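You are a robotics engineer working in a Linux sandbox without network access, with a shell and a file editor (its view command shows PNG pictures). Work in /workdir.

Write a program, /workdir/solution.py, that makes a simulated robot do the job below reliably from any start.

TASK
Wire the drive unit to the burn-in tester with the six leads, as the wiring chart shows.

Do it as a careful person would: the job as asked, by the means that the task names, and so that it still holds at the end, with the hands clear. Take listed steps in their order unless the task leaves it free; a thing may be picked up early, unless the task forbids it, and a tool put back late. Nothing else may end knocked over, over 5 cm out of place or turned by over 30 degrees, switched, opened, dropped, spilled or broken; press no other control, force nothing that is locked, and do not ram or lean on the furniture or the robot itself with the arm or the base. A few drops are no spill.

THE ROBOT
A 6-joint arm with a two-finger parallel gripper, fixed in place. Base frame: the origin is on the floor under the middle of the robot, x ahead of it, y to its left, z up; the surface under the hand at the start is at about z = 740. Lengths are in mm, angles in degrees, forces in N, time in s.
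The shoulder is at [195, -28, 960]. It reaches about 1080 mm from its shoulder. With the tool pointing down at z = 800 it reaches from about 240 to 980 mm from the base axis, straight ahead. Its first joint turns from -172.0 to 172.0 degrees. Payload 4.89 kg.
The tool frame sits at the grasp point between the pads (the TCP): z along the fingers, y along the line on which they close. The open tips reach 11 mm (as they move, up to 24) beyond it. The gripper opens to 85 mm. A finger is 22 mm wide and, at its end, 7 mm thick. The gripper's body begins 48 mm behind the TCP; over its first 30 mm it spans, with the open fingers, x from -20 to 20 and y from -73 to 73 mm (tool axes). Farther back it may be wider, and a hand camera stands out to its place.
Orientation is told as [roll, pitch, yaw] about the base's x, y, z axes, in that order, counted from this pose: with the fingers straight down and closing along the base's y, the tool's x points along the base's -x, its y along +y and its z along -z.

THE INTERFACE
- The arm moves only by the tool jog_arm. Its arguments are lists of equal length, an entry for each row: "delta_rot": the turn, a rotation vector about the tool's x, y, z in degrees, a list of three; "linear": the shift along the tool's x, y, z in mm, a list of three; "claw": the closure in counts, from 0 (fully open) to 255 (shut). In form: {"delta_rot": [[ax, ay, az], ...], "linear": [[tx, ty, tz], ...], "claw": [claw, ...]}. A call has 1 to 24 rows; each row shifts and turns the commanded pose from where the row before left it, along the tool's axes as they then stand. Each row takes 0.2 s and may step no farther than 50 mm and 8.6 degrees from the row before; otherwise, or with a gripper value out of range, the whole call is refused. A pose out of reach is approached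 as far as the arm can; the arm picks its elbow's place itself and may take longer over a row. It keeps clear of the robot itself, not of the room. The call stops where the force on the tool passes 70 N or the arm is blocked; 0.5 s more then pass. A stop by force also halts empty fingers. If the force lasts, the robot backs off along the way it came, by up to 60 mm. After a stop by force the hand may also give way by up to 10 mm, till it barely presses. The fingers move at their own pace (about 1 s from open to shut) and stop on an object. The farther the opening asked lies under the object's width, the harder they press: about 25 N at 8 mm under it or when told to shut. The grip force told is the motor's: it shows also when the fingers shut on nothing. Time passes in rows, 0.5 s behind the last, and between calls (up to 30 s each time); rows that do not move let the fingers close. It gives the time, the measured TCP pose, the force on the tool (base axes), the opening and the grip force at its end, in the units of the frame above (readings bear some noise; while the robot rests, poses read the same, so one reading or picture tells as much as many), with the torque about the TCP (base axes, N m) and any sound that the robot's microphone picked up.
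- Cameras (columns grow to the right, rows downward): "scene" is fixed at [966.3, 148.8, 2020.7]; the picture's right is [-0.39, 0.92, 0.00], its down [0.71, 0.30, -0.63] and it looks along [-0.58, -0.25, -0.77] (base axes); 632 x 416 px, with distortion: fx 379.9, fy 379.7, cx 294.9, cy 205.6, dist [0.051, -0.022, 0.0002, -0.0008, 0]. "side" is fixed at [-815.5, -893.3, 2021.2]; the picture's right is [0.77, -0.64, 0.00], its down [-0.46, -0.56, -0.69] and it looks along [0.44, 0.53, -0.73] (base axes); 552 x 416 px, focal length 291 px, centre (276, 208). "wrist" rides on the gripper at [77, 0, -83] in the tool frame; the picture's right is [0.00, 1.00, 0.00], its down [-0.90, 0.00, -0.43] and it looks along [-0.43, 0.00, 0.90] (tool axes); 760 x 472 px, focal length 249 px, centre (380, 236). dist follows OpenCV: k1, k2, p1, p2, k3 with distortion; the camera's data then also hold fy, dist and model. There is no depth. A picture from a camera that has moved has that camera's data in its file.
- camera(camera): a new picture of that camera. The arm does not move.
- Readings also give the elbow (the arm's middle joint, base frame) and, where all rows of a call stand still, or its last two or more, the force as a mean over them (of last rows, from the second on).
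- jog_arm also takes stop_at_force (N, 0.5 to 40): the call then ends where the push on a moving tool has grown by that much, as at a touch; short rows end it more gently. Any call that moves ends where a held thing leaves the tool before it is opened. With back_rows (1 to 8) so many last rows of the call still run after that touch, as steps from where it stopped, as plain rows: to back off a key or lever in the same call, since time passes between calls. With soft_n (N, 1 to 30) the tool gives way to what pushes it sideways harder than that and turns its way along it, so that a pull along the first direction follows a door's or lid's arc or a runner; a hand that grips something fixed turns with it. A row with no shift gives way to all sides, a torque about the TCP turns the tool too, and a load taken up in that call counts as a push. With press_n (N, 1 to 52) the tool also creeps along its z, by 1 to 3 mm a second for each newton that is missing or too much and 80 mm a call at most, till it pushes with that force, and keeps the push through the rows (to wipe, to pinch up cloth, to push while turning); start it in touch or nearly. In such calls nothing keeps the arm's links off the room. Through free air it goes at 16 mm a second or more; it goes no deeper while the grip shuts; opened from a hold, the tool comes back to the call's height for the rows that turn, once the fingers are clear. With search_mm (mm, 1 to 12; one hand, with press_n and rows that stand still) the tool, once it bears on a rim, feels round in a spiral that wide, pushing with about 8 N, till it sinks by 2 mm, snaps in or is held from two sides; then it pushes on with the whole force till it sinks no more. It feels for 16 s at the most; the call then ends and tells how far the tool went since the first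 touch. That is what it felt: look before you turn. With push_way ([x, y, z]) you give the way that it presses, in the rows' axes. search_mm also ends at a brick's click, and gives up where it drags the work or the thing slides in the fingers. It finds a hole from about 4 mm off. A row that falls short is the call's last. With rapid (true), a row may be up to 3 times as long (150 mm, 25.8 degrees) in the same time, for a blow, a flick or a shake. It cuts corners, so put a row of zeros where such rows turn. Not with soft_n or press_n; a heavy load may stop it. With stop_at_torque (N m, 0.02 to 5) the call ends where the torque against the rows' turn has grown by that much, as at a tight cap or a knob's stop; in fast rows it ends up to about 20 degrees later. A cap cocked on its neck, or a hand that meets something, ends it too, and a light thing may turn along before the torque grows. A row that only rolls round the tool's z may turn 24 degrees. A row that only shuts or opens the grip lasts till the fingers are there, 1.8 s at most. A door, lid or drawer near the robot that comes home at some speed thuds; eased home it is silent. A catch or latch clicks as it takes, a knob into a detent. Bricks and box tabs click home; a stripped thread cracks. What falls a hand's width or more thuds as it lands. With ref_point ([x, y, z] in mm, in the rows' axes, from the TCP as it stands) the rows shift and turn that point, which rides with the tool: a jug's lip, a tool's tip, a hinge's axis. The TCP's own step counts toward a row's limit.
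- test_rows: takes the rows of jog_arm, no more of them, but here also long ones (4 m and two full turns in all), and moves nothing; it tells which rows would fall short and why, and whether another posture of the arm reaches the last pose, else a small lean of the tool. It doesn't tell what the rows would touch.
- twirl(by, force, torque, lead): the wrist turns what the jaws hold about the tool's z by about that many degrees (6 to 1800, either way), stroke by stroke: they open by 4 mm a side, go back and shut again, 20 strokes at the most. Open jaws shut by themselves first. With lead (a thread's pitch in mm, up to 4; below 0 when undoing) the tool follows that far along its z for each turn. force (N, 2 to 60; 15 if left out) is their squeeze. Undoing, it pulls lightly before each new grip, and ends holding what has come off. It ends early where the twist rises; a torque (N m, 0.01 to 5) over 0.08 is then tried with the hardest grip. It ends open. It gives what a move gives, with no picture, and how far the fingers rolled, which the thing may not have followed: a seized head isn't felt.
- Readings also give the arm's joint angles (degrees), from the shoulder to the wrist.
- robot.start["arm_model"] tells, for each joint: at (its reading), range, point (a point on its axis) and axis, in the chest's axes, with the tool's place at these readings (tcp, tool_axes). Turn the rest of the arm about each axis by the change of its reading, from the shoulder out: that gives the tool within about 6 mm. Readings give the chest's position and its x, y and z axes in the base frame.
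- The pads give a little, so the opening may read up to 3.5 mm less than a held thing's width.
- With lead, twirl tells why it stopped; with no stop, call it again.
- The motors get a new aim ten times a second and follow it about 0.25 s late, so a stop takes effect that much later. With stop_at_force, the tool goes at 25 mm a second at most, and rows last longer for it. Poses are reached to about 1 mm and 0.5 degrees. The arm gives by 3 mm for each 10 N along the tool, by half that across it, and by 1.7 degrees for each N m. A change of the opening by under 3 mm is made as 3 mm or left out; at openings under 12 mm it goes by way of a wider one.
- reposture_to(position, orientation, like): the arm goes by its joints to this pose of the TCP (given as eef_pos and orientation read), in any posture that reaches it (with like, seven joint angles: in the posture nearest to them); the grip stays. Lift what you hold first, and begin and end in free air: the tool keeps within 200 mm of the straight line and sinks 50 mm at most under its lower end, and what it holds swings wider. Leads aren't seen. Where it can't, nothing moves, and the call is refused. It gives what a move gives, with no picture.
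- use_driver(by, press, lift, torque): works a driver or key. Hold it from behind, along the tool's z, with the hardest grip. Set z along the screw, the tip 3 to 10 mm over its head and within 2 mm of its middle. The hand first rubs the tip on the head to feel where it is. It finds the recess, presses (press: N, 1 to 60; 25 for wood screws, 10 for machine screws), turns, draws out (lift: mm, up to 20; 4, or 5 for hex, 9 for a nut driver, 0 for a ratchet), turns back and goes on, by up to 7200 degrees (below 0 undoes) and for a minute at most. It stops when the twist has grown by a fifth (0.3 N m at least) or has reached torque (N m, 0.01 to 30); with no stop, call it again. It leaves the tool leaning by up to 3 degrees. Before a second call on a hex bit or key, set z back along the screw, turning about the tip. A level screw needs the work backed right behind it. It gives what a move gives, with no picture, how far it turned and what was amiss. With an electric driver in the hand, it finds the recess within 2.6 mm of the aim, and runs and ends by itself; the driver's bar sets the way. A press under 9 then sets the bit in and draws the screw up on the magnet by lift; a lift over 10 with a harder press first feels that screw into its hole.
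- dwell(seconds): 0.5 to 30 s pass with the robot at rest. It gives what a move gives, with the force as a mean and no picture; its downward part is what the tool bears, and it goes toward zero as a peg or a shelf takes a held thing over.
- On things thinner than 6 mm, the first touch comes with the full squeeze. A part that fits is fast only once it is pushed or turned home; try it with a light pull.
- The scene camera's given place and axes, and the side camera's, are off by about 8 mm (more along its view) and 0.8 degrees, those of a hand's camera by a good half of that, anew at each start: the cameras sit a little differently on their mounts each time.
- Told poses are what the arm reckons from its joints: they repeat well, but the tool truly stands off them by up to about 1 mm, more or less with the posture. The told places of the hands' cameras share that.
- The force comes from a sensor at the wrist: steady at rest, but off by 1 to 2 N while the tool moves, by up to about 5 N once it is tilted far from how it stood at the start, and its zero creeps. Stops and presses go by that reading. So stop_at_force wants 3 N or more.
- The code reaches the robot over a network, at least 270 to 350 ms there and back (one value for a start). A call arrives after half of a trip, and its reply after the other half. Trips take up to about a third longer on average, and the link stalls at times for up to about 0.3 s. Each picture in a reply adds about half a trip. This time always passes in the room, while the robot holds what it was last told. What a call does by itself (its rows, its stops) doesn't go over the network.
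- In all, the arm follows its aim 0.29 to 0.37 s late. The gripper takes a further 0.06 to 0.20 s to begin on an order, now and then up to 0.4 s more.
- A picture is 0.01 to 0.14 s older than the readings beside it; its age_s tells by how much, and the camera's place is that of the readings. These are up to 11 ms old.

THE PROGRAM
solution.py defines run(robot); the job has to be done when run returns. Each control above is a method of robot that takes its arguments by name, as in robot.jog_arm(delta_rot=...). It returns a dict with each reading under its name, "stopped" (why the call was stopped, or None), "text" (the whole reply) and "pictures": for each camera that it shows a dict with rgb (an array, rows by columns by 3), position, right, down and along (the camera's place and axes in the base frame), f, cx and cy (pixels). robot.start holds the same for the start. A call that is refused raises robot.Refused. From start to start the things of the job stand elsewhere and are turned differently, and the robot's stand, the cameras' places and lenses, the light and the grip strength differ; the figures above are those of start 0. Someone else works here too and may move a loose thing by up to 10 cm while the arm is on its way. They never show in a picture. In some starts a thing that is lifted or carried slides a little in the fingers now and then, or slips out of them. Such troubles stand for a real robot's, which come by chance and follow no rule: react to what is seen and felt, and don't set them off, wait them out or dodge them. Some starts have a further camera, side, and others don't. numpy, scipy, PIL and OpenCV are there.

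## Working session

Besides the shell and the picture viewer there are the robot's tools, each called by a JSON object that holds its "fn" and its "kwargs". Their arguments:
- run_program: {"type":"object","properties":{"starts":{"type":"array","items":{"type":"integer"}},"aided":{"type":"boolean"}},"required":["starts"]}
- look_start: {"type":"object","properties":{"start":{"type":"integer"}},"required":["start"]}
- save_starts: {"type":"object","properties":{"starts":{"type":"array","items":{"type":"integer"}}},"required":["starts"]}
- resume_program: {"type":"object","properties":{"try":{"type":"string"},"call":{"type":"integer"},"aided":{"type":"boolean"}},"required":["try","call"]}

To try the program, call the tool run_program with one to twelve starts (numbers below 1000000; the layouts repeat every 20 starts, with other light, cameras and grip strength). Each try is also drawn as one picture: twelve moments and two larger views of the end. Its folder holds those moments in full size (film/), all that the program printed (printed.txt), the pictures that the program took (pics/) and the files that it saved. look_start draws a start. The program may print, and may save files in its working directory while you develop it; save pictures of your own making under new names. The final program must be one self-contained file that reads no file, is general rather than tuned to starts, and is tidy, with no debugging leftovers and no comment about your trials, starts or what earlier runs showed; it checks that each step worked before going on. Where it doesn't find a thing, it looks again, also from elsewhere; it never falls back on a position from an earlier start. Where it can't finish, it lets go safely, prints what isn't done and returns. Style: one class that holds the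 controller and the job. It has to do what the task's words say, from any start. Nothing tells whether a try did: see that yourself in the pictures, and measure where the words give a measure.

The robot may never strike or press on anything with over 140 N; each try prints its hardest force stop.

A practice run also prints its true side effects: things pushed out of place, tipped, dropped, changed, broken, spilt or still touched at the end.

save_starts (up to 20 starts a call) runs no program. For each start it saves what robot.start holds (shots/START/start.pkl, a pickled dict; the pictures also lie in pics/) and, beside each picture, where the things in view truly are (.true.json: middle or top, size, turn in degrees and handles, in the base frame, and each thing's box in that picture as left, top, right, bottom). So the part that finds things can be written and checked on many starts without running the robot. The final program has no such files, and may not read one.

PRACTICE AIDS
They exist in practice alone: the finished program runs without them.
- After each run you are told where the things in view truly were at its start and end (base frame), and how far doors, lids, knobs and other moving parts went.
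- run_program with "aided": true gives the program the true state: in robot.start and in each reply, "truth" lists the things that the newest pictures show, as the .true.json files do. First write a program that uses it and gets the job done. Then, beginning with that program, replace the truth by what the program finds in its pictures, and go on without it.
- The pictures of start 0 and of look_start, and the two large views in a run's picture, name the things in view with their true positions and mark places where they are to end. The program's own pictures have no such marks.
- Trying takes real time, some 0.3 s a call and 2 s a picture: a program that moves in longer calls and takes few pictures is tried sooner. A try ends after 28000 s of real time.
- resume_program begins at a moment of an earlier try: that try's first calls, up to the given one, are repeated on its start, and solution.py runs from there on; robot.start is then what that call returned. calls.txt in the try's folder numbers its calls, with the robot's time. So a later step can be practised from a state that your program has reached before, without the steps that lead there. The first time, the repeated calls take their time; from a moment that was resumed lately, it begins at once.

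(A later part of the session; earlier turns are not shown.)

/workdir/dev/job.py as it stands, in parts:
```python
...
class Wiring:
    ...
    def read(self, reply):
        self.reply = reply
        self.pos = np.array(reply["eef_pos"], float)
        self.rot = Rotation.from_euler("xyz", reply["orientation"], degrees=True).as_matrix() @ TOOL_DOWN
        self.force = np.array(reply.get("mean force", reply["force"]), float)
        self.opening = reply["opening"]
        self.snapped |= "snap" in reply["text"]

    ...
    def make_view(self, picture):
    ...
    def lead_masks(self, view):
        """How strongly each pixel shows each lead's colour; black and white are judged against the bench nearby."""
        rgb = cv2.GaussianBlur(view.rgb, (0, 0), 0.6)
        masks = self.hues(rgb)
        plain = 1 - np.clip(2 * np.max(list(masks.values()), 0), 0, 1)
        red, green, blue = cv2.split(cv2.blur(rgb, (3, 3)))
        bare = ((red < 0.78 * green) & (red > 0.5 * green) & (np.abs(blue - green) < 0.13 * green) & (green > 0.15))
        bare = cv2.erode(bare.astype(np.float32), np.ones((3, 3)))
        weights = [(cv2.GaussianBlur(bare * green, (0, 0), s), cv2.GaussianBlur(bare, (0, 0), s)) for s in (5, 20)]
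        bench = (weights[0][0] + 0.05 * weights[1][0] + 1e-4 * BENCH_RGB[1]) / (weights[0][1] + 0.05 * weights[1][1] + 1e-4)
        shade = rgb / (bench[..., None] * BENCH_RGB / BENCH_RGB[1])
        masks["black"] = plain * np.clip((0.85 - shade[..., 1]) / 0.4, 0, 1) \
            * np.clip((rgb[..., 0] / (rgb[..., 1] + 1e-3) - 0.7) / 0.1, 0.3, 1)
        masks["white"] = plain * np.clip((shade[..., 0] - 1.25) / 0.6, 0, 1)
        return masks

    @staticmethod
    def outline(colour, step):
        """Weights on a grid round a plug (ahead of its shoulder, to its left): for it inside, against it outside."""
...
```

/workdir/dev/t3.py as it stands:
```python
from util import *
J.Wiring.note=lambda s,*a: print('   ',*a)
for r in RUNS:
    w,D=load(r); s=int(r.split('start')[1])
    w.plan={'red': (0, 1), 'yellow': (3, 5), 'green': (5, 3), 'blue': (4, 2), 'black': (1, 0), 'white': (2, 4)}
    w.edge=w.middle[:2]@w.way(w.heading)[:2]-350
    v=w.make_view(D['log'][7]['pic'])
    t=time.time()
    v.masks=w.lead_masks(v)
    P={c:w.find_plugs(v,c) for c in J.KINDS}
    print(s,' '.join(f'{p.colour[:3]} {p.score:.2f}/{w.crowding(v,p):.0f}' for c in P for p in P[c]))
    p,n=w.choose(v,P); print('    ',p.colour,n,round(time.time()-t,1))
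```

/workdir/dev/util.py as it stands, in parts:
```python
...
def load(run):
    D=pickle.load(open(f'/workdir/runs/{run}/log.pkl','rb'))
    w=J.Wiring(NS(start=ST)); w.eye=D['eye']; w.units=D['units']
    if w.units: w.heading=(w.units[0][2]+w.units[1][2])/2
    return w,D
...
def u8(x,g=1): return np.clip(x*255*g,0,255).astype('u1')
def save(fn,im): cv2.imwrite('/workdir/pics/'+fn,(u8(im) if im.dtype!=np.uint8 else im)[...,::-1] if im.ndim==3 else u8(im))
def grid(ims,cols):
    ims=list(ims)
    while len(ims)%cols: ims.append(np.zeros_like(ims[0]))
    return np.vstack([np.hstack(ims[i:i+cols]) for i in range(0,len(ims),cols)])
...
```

View /workdir/pics/t1.png

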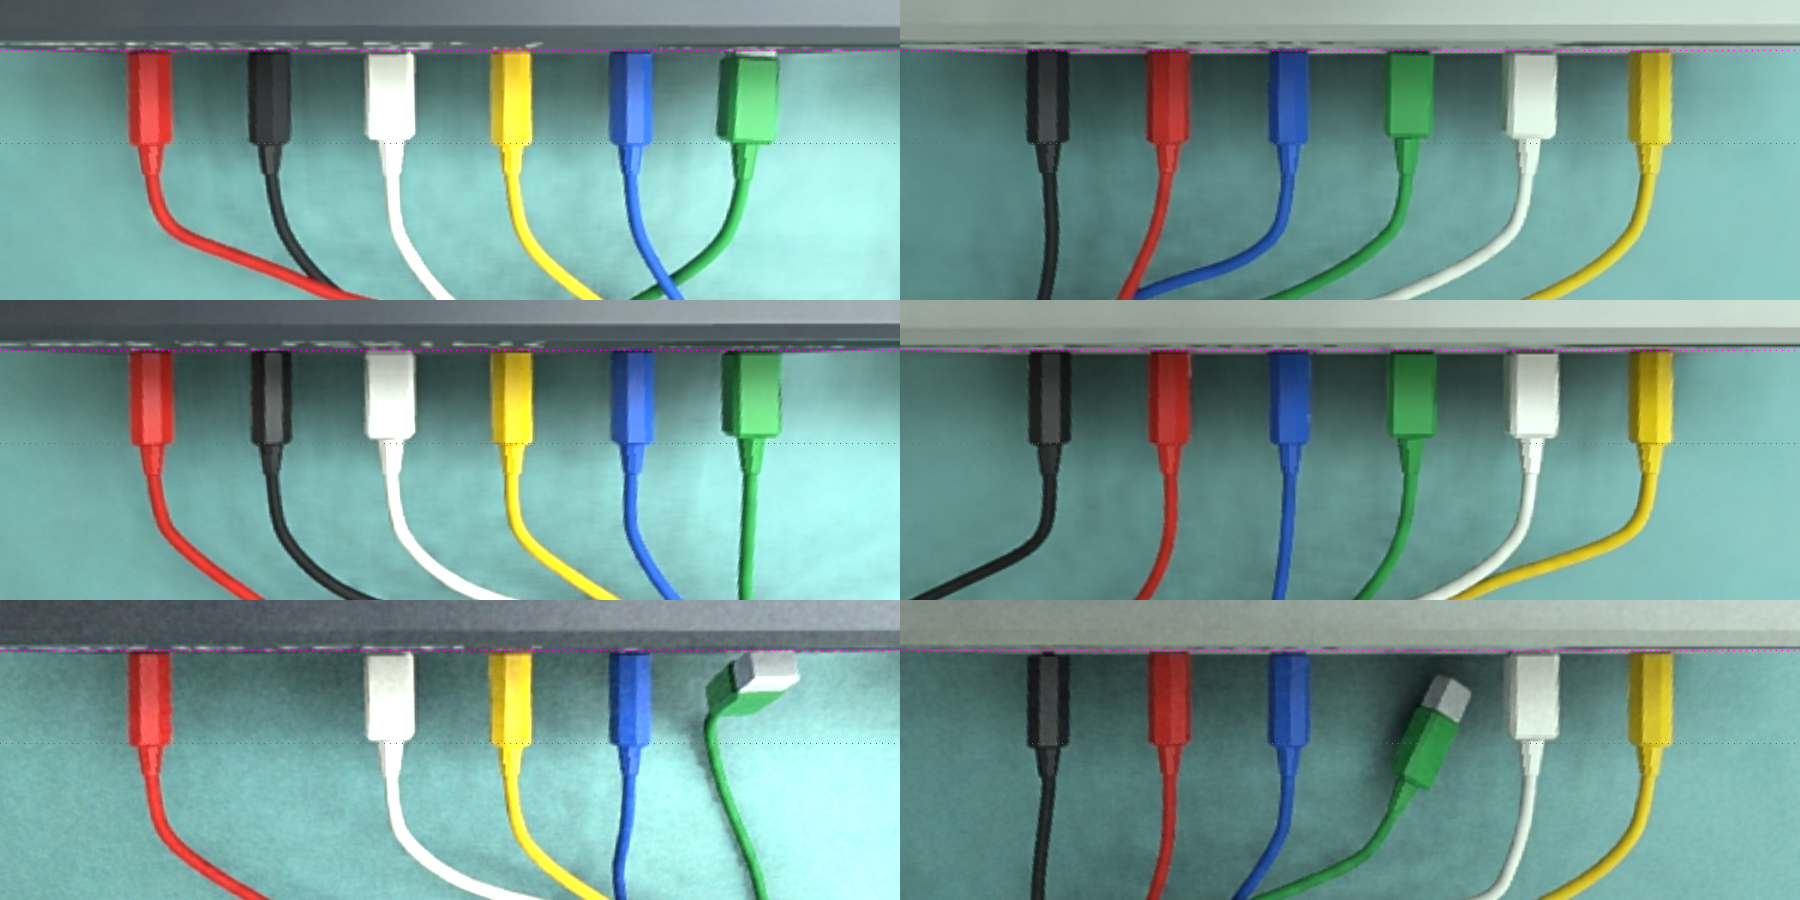

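View /workdir/pics/seq1.png

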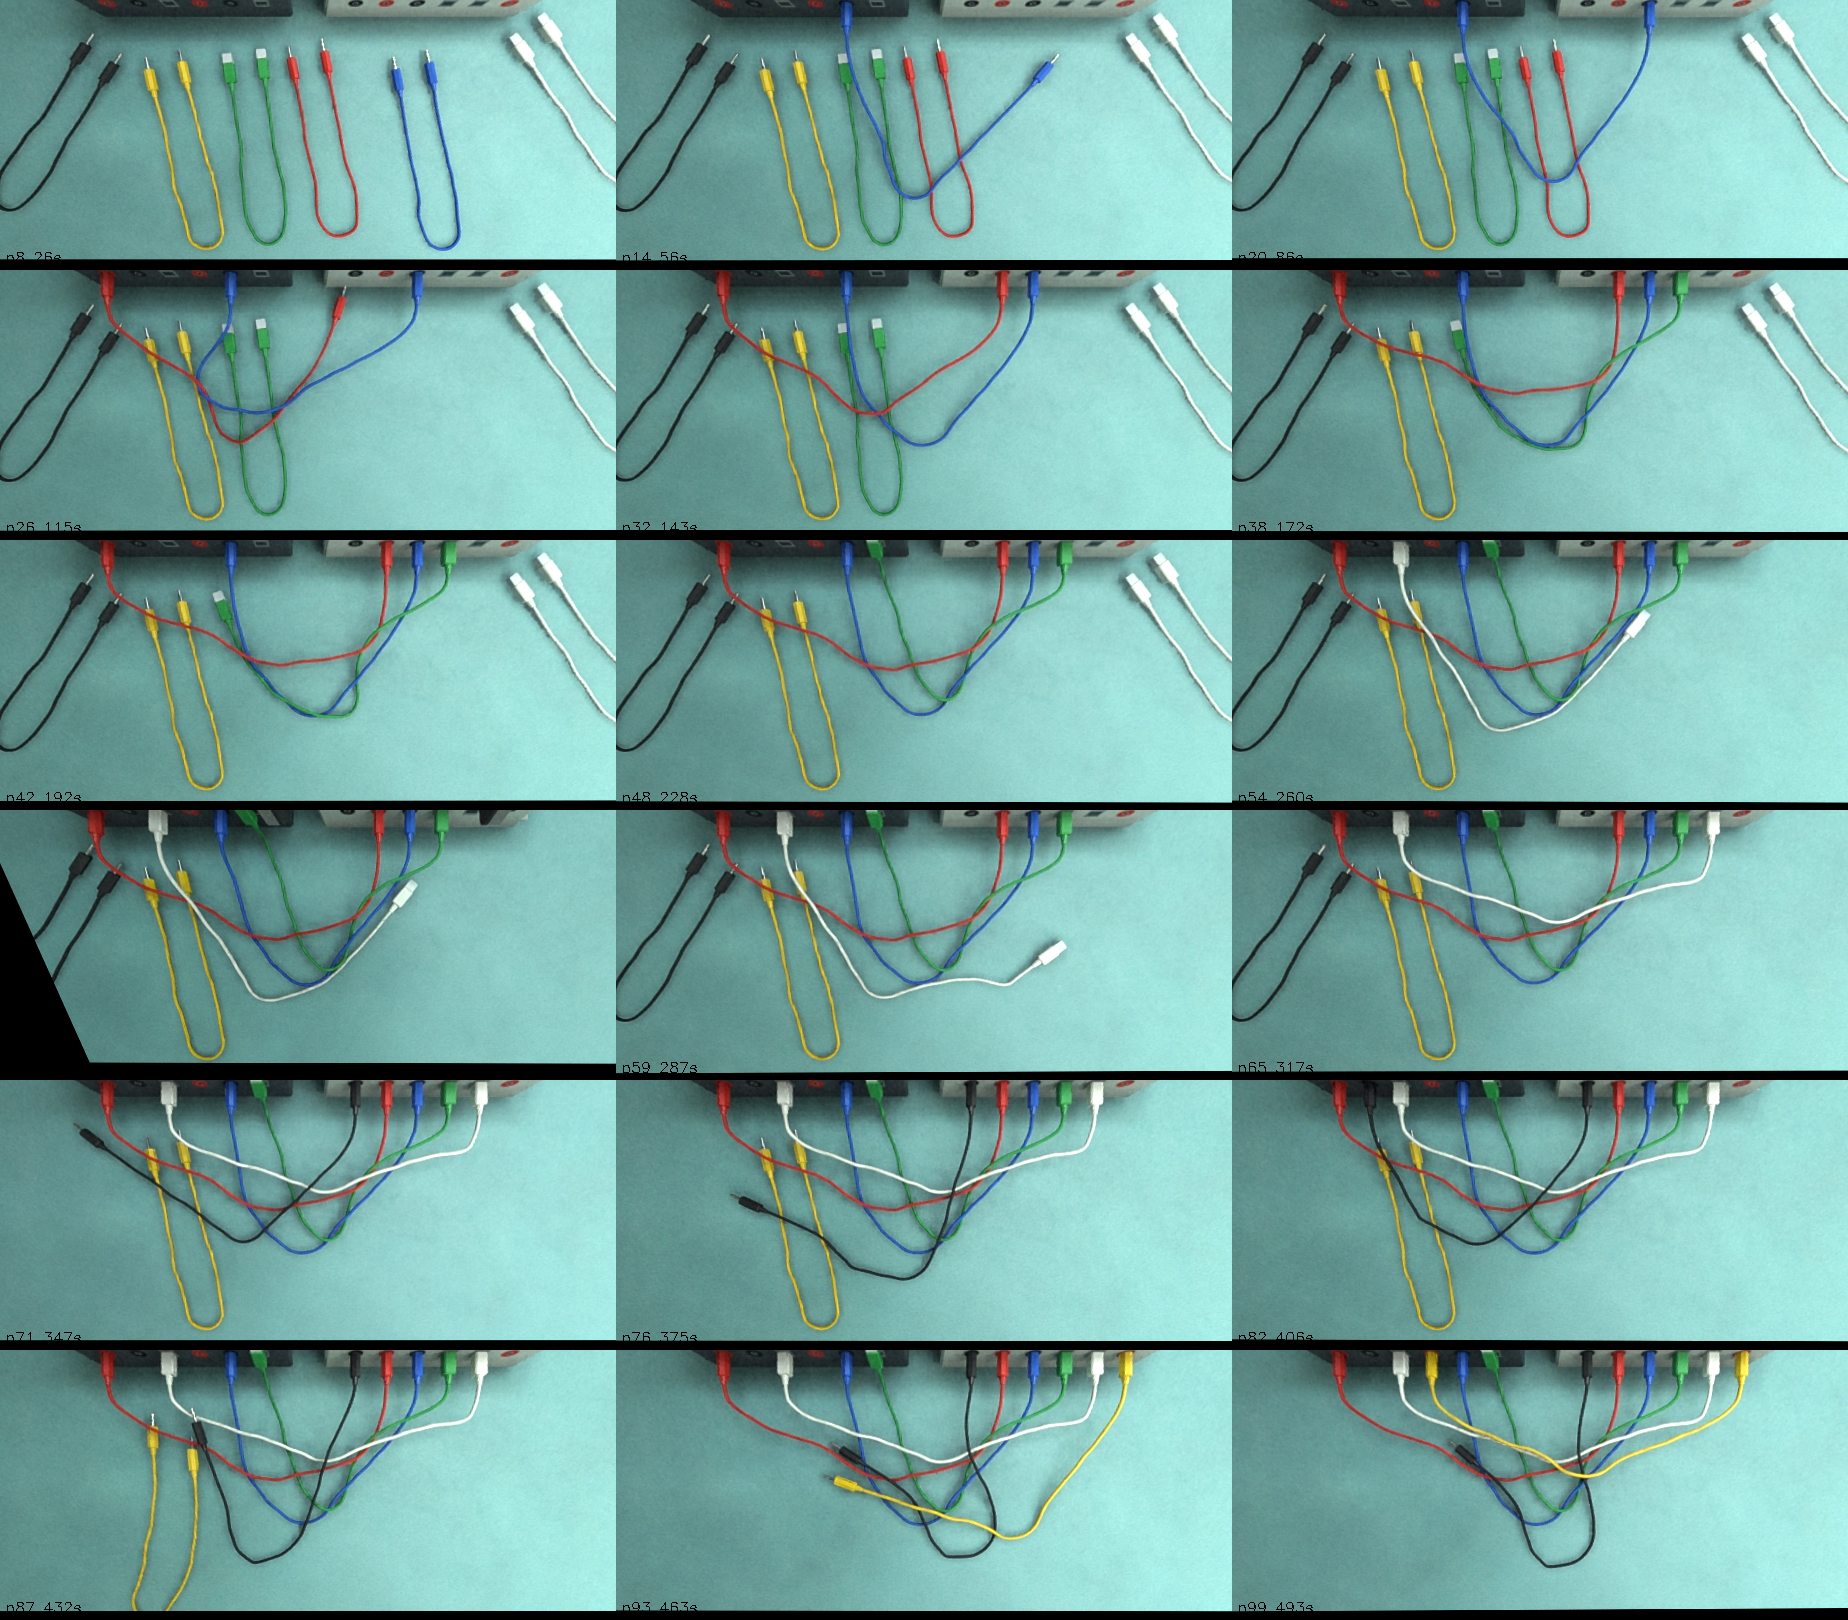

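```bash
cd /workdir/dev && cat > t5.py <<'E'
from util import *
ims=[]
for r,i in [('010_start12',76),('010_start0',77),('010_start1',99),('010_start8',51)]:
    w,D=load(r)
    v=w.make_view(D['log'][i]['pic']); m=w.lead_masks(v)
    rgb=cv2.GaussianBlur(v.rgb,(0,0),0.8)+0.02
    grey=np.clip((rgb[...,0]/rgb[...,1]-0.76)/0.12,0,1)
    sl=np.s_[20:290,150:610]
    a=v.rgb[sl]; b=np.dstack([m['white'],m['black'],m['black']])[sl]; c=np.dstack([grey,grey,np.max(list(m.values()),0)])[sl]
    ims+= [cv2.resize(u8(x)[::-1,::-1],None,fx=1.35,fy=1.35) for x in (a,b,c)]
save('t1.png',grid(ims,3))
E
python3 t5.py
```

```text
(no output)
```

View /workdir/pics/t1.png

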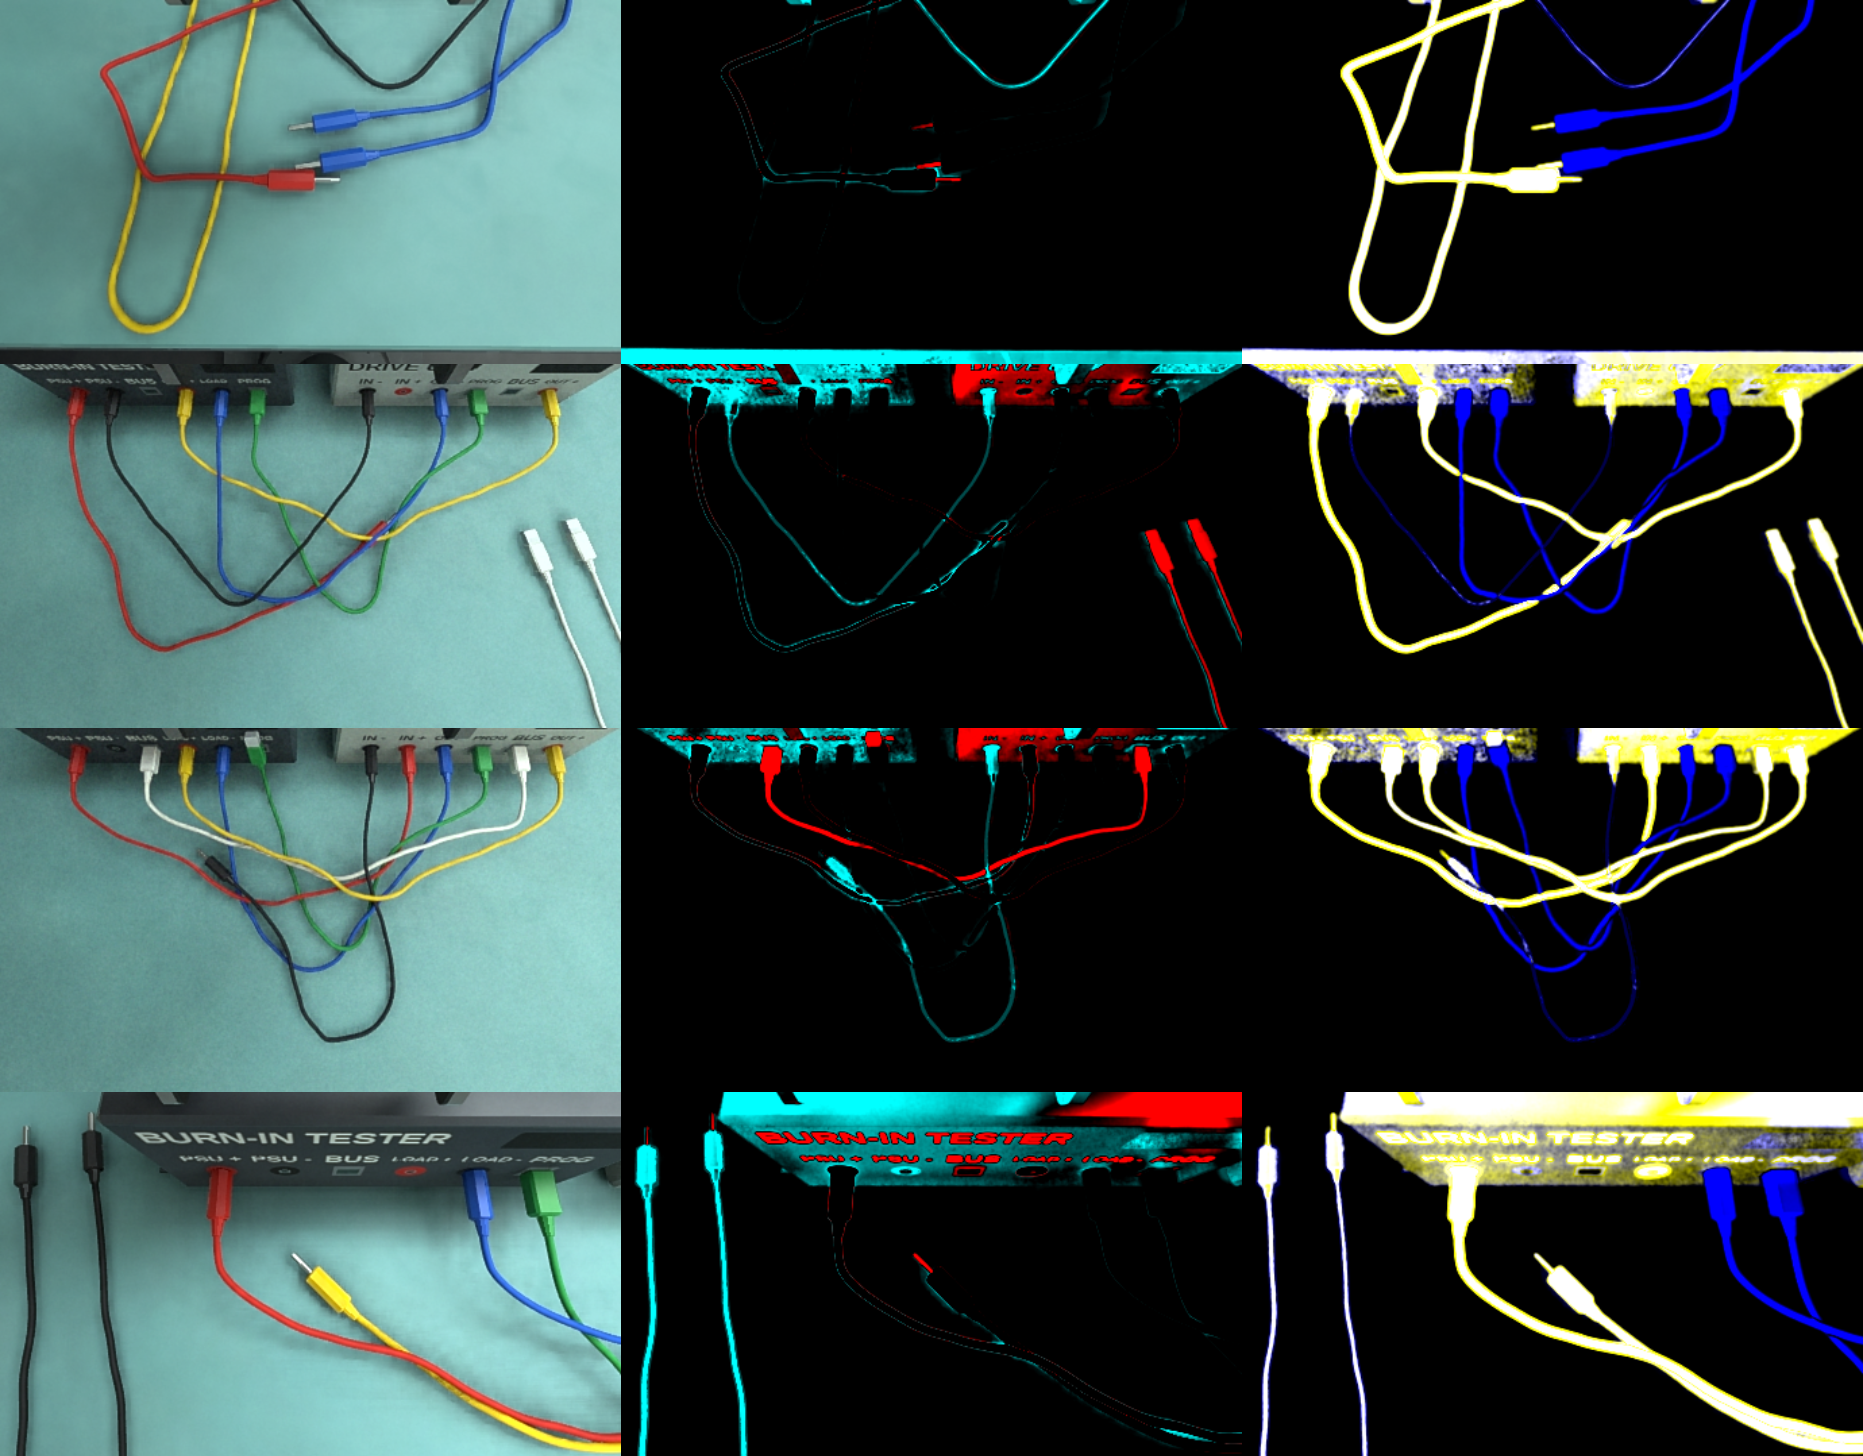

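```bash
cd /workdir/dev && cp job.py job_010.py && python3 - <<'E'
s=open('job.py').read()
a=s.index('        masks["black"] = plain * np.clip((0.85'); b=s.index('        return masks\n\n    @staticmethod\n    def outline')
s=s[:a]+'''        grey = np.clip((rgb[..., 0] / (rgb[..., 1] + 1e-3) - 0.7) / 0.1, 0, 1)
        light = shade.max(2)
        thin = np.clip((0.85 - light / (cv2.morphologyEx(light, cv2.MORPH_CLOSE, np.ones((7, 7))) + 1e-3)) / 0.15, 0, 1)
        masks["black"] = plain * np.clip((0.9 - light) / 0.35, 0, 1) * np.clip(np.maximum(grey, thin), 0.15, 1)
        masks["white"] = plain * np.clip((shade[..., 0] - 1.25) / 0.6, 0, 1)
        masks["metal"] = cv2.erode(plain, np.ones((3, 3))) * np.clip((rgb[..., 0] / (rgb[..., 1] + 1e-3) - 0.76) / 0.12, 0, 1)
'''+s[b:]
open('job.py','w').write(s)
E
cat > t5.py <<'E'
from util import *
ims=[]
for r,i in [('010_start12',76),('010_start0',77),('010_start1',99),('010_start8',51),('010_start1',84),('010_start12',56)]:
    w,D=load(r)
    v=w.make_view(D['log'][i]['pic']); m=w.lead_masks(v)
    sl=np.s_[20:290,150:610]
    a=v.rgb[sl]; b=np.dstack([m['white'],m['black'],m['black']])[sl]; c=np.dstack([m['metal']>.55,m['metal']>.55,np.max([m[k] for k in J.KINDS],0)>.55])[sl].astype('f4')
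    ims+= [cv2.resize(u8(x)[::-1,::-1],None,fx=1.2,fy=1.2) for x in (a,b,c)]
save('t1.png',grid(ims,3))
E
python3 t5.py; python3 t3.py
```

```text
0 red 0.86/106 red 0.85/16 bla 0.80/212 bla 0.75/223 yel 0.85/0 yel 0.82/0 blu 0.82/0 blu 0.80/2 whi 0.84/399 whi 0.79/496 gre 0.83/0 gre 0.80/0
    order ('blue', 'green', 'yellow', 'black', 'red', 'white') 2.89938853378116 {'red': np.int64(1), 'black': np.int64(2), 'yellow': np.int64(0), 'blue': np.int64(0), 'white': np.int64(2), 'green': np.int64(0)}
     blue 0 2.0
1 red 0.85/8 red 0.84/27 bla 0.77/214 bla 0.69/224 yel 0.85/0 yel 0.82/0 blu 0.83/0 blu 0.82/5 whi 0.80/401 whi 0.77/520 gre 0.82/0 gre 0.81/0
    order ('blue', 'green', 'yellow', 'red', 'black', 'white') 2.6348633783530793 {'red': np.int64(0), 'black': np.int64(2), 'yellow': np.int64(0), 'blue': np.int64(0), 'white': np.int64(2), 'green': np.int64(0)}
     blue 0 2.1
2 red 0.88/0 red 0.87/0 bla 0.73/202 bla 0.69/225 yel 0.84/0 yel 0.82/122 blu 0.84/0 blu 0.83/1 whi 0.86/397 whi 0.84/437 gre 0.82/0 gre 0.80/0
    order ('blue', 'green', 'white', 'yellow', 'black', 'red') 3.223993999521063 {'red': np.int64(0), 'black': np.int64(2), 'yellow': np.int64(1), 'blue': np.int64(0), 'white': np.int64(2), 'green': np.int64(0)}
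     blue 0 2.1
4 red 0.84/24 red 0.84/29 bla 0.79/172 bla 0.79/209 yel 0.85/0 yel 0.83/0 blu 0.82/0 blu 0.80/0 whi 0.81/415 whi 0.80/426 gre 0.80/0 gre 0.80/0
    order ('green', 'blue', 'yellow', 'black', 'red', 'white') 2.3695706951780275 {'red': np.int64(0), 'black': np.int64(2), 'yellow': np.int64(0), 'blue': np.int64(0), 'white': np.int64(2), 'green': np.int64(0)}
     green 1 2.0
6 red 0.86/5 red 0.86/3 bla 0.74/228 bla 0.71/239 yel 0.83/0 yel 0.77/0 blu 0.85/0 blu 0.83/28 whi 0.74/371 whi 0.66/382 gre 0.83/0 gre 0.80/0
    order ('green', 'blue', 'yellow', 'black', 'red', 'white') 2.1373802599406 {'red': np.int64(0), 'black': np.int64(2), 'yellow': np.int64(0), 'blue': np.int64(0), 'white': np.int64(2), 'green': np.int64(0)}
     green 1 2.0
7 red 0.84/9 red 0.82/12 bla 0.58/239 bla 0.56/219 yel 0.83/0 yel 0.82/0 blu 0.82/0 blu 0.81/53 whi 0.81/418 whi 0.80/444 gre 0.81/0 gre 0.80/0
    order ('green', 'blue', 'yellow', 'black', 'red', 'white') 2.0972767046501133 {'red': np.int64(0), 'black': np.int64(2), 'yellow': np.int64(0), 'blue': np.int64(1), 'white': np.int64(2), 'green': np.int64(0)}
     green 1 2.0
8 red 0.86/18 red 0.86/27 bla 0.65/255 bla 0.63/1000 yel 0.85/0 yel 0.85/0 blu 0.86/0 blu 0.86/0 whi 0.85/395 whi 0.84/418 gre 0.83/0 gre 0.82/0
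    order ('red', 'green', 'yellow', 'blue', 'black', 'white') 2.2332290980778224 {'red': np.int64(0), 'black': np.int64(2), 'yellow': np.int64(0), 'blue': np.int64(0), 'white': np.int64(2), 'green': np.int64(0)}
     red 0 1.9
10 red 0.86/85 red 0.86/21 bla 0.65/226 bla 0.61/234 yel 0.83/0 yel 0.79/0 blu 0.82/2 blu 0.80/1 whi 0.83/404 whi 0.83/424 gre 0.81/0 gre 0.79/0
    order ('blue', 'green', 'yellow', 'black', 'red', 'white') 2.3234463249684696 {'red': np.int64(1), 'black': np.int64(2), 'yellow': np.int64(0), 'blue': np.int64(0), 'white': np.int64(2), 'green': np.int64(0)}
     blue 0 1.9
11 red 0.84/7 red 0.79/10 bla 0.62/237 bla 0.62/254 yel 0.85/0 yel 0.85/0 blu 0.85/0 blu 0.84/0 whi 0.87/380 whi 0.84/452 gre 0.83/3 gre 0.79/103
    order ('red', 'blue', 'green', 'yellow', 'black', 'white') 2.9657090486482494 {'red': np.int64(0), 'black': np.int64(2), 'yellow': np.int64(0), 'blue': np.int64(0), 'white': np.int64(2), 'green': np.int64(1)}
     red 0 1.9
15 red 0.85/105 red 0.81/51 bla 0.83/213 bla 0.79/198 yel 0.83/0 yel 0.78/0 blu 0.79/0 blu 0.77/0 whi 0.84/409 whi 0.81/426 gre 0.80/0 gre 0.78/0
    order ('green', 'blue', 'yellow', 'black', 'red', 'white') 2.459991586268913 {'red': np.int64(2), 'black': np.int64(2), 'yellow': np.int64(0), 'blue': np.int64(0), 'white': np.int64(2), 'green': np.int64(0)}
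     green 1 1.9
17 red 0.84/1000 red 0.83/0 bla 0.76/183 bla 0.72/192 yel 0.85/0 yel 0.82/0 blu 0.84/10 blu 0.84/0 whi 0.84/375 whi 0.83/416 gre 0.82/0 gre 0.79/0
    order ('green', 'blue', 'yellow', 'red', 'black', 'white') 2.234915527544702 {'red': np.int64(1), 'black': np.int64(2), 'yellow': np.int64(0), 'blue': np.int64(0), 'white': np.int64(2), 'green': np.int64(0)}
     green 1 2.0
```

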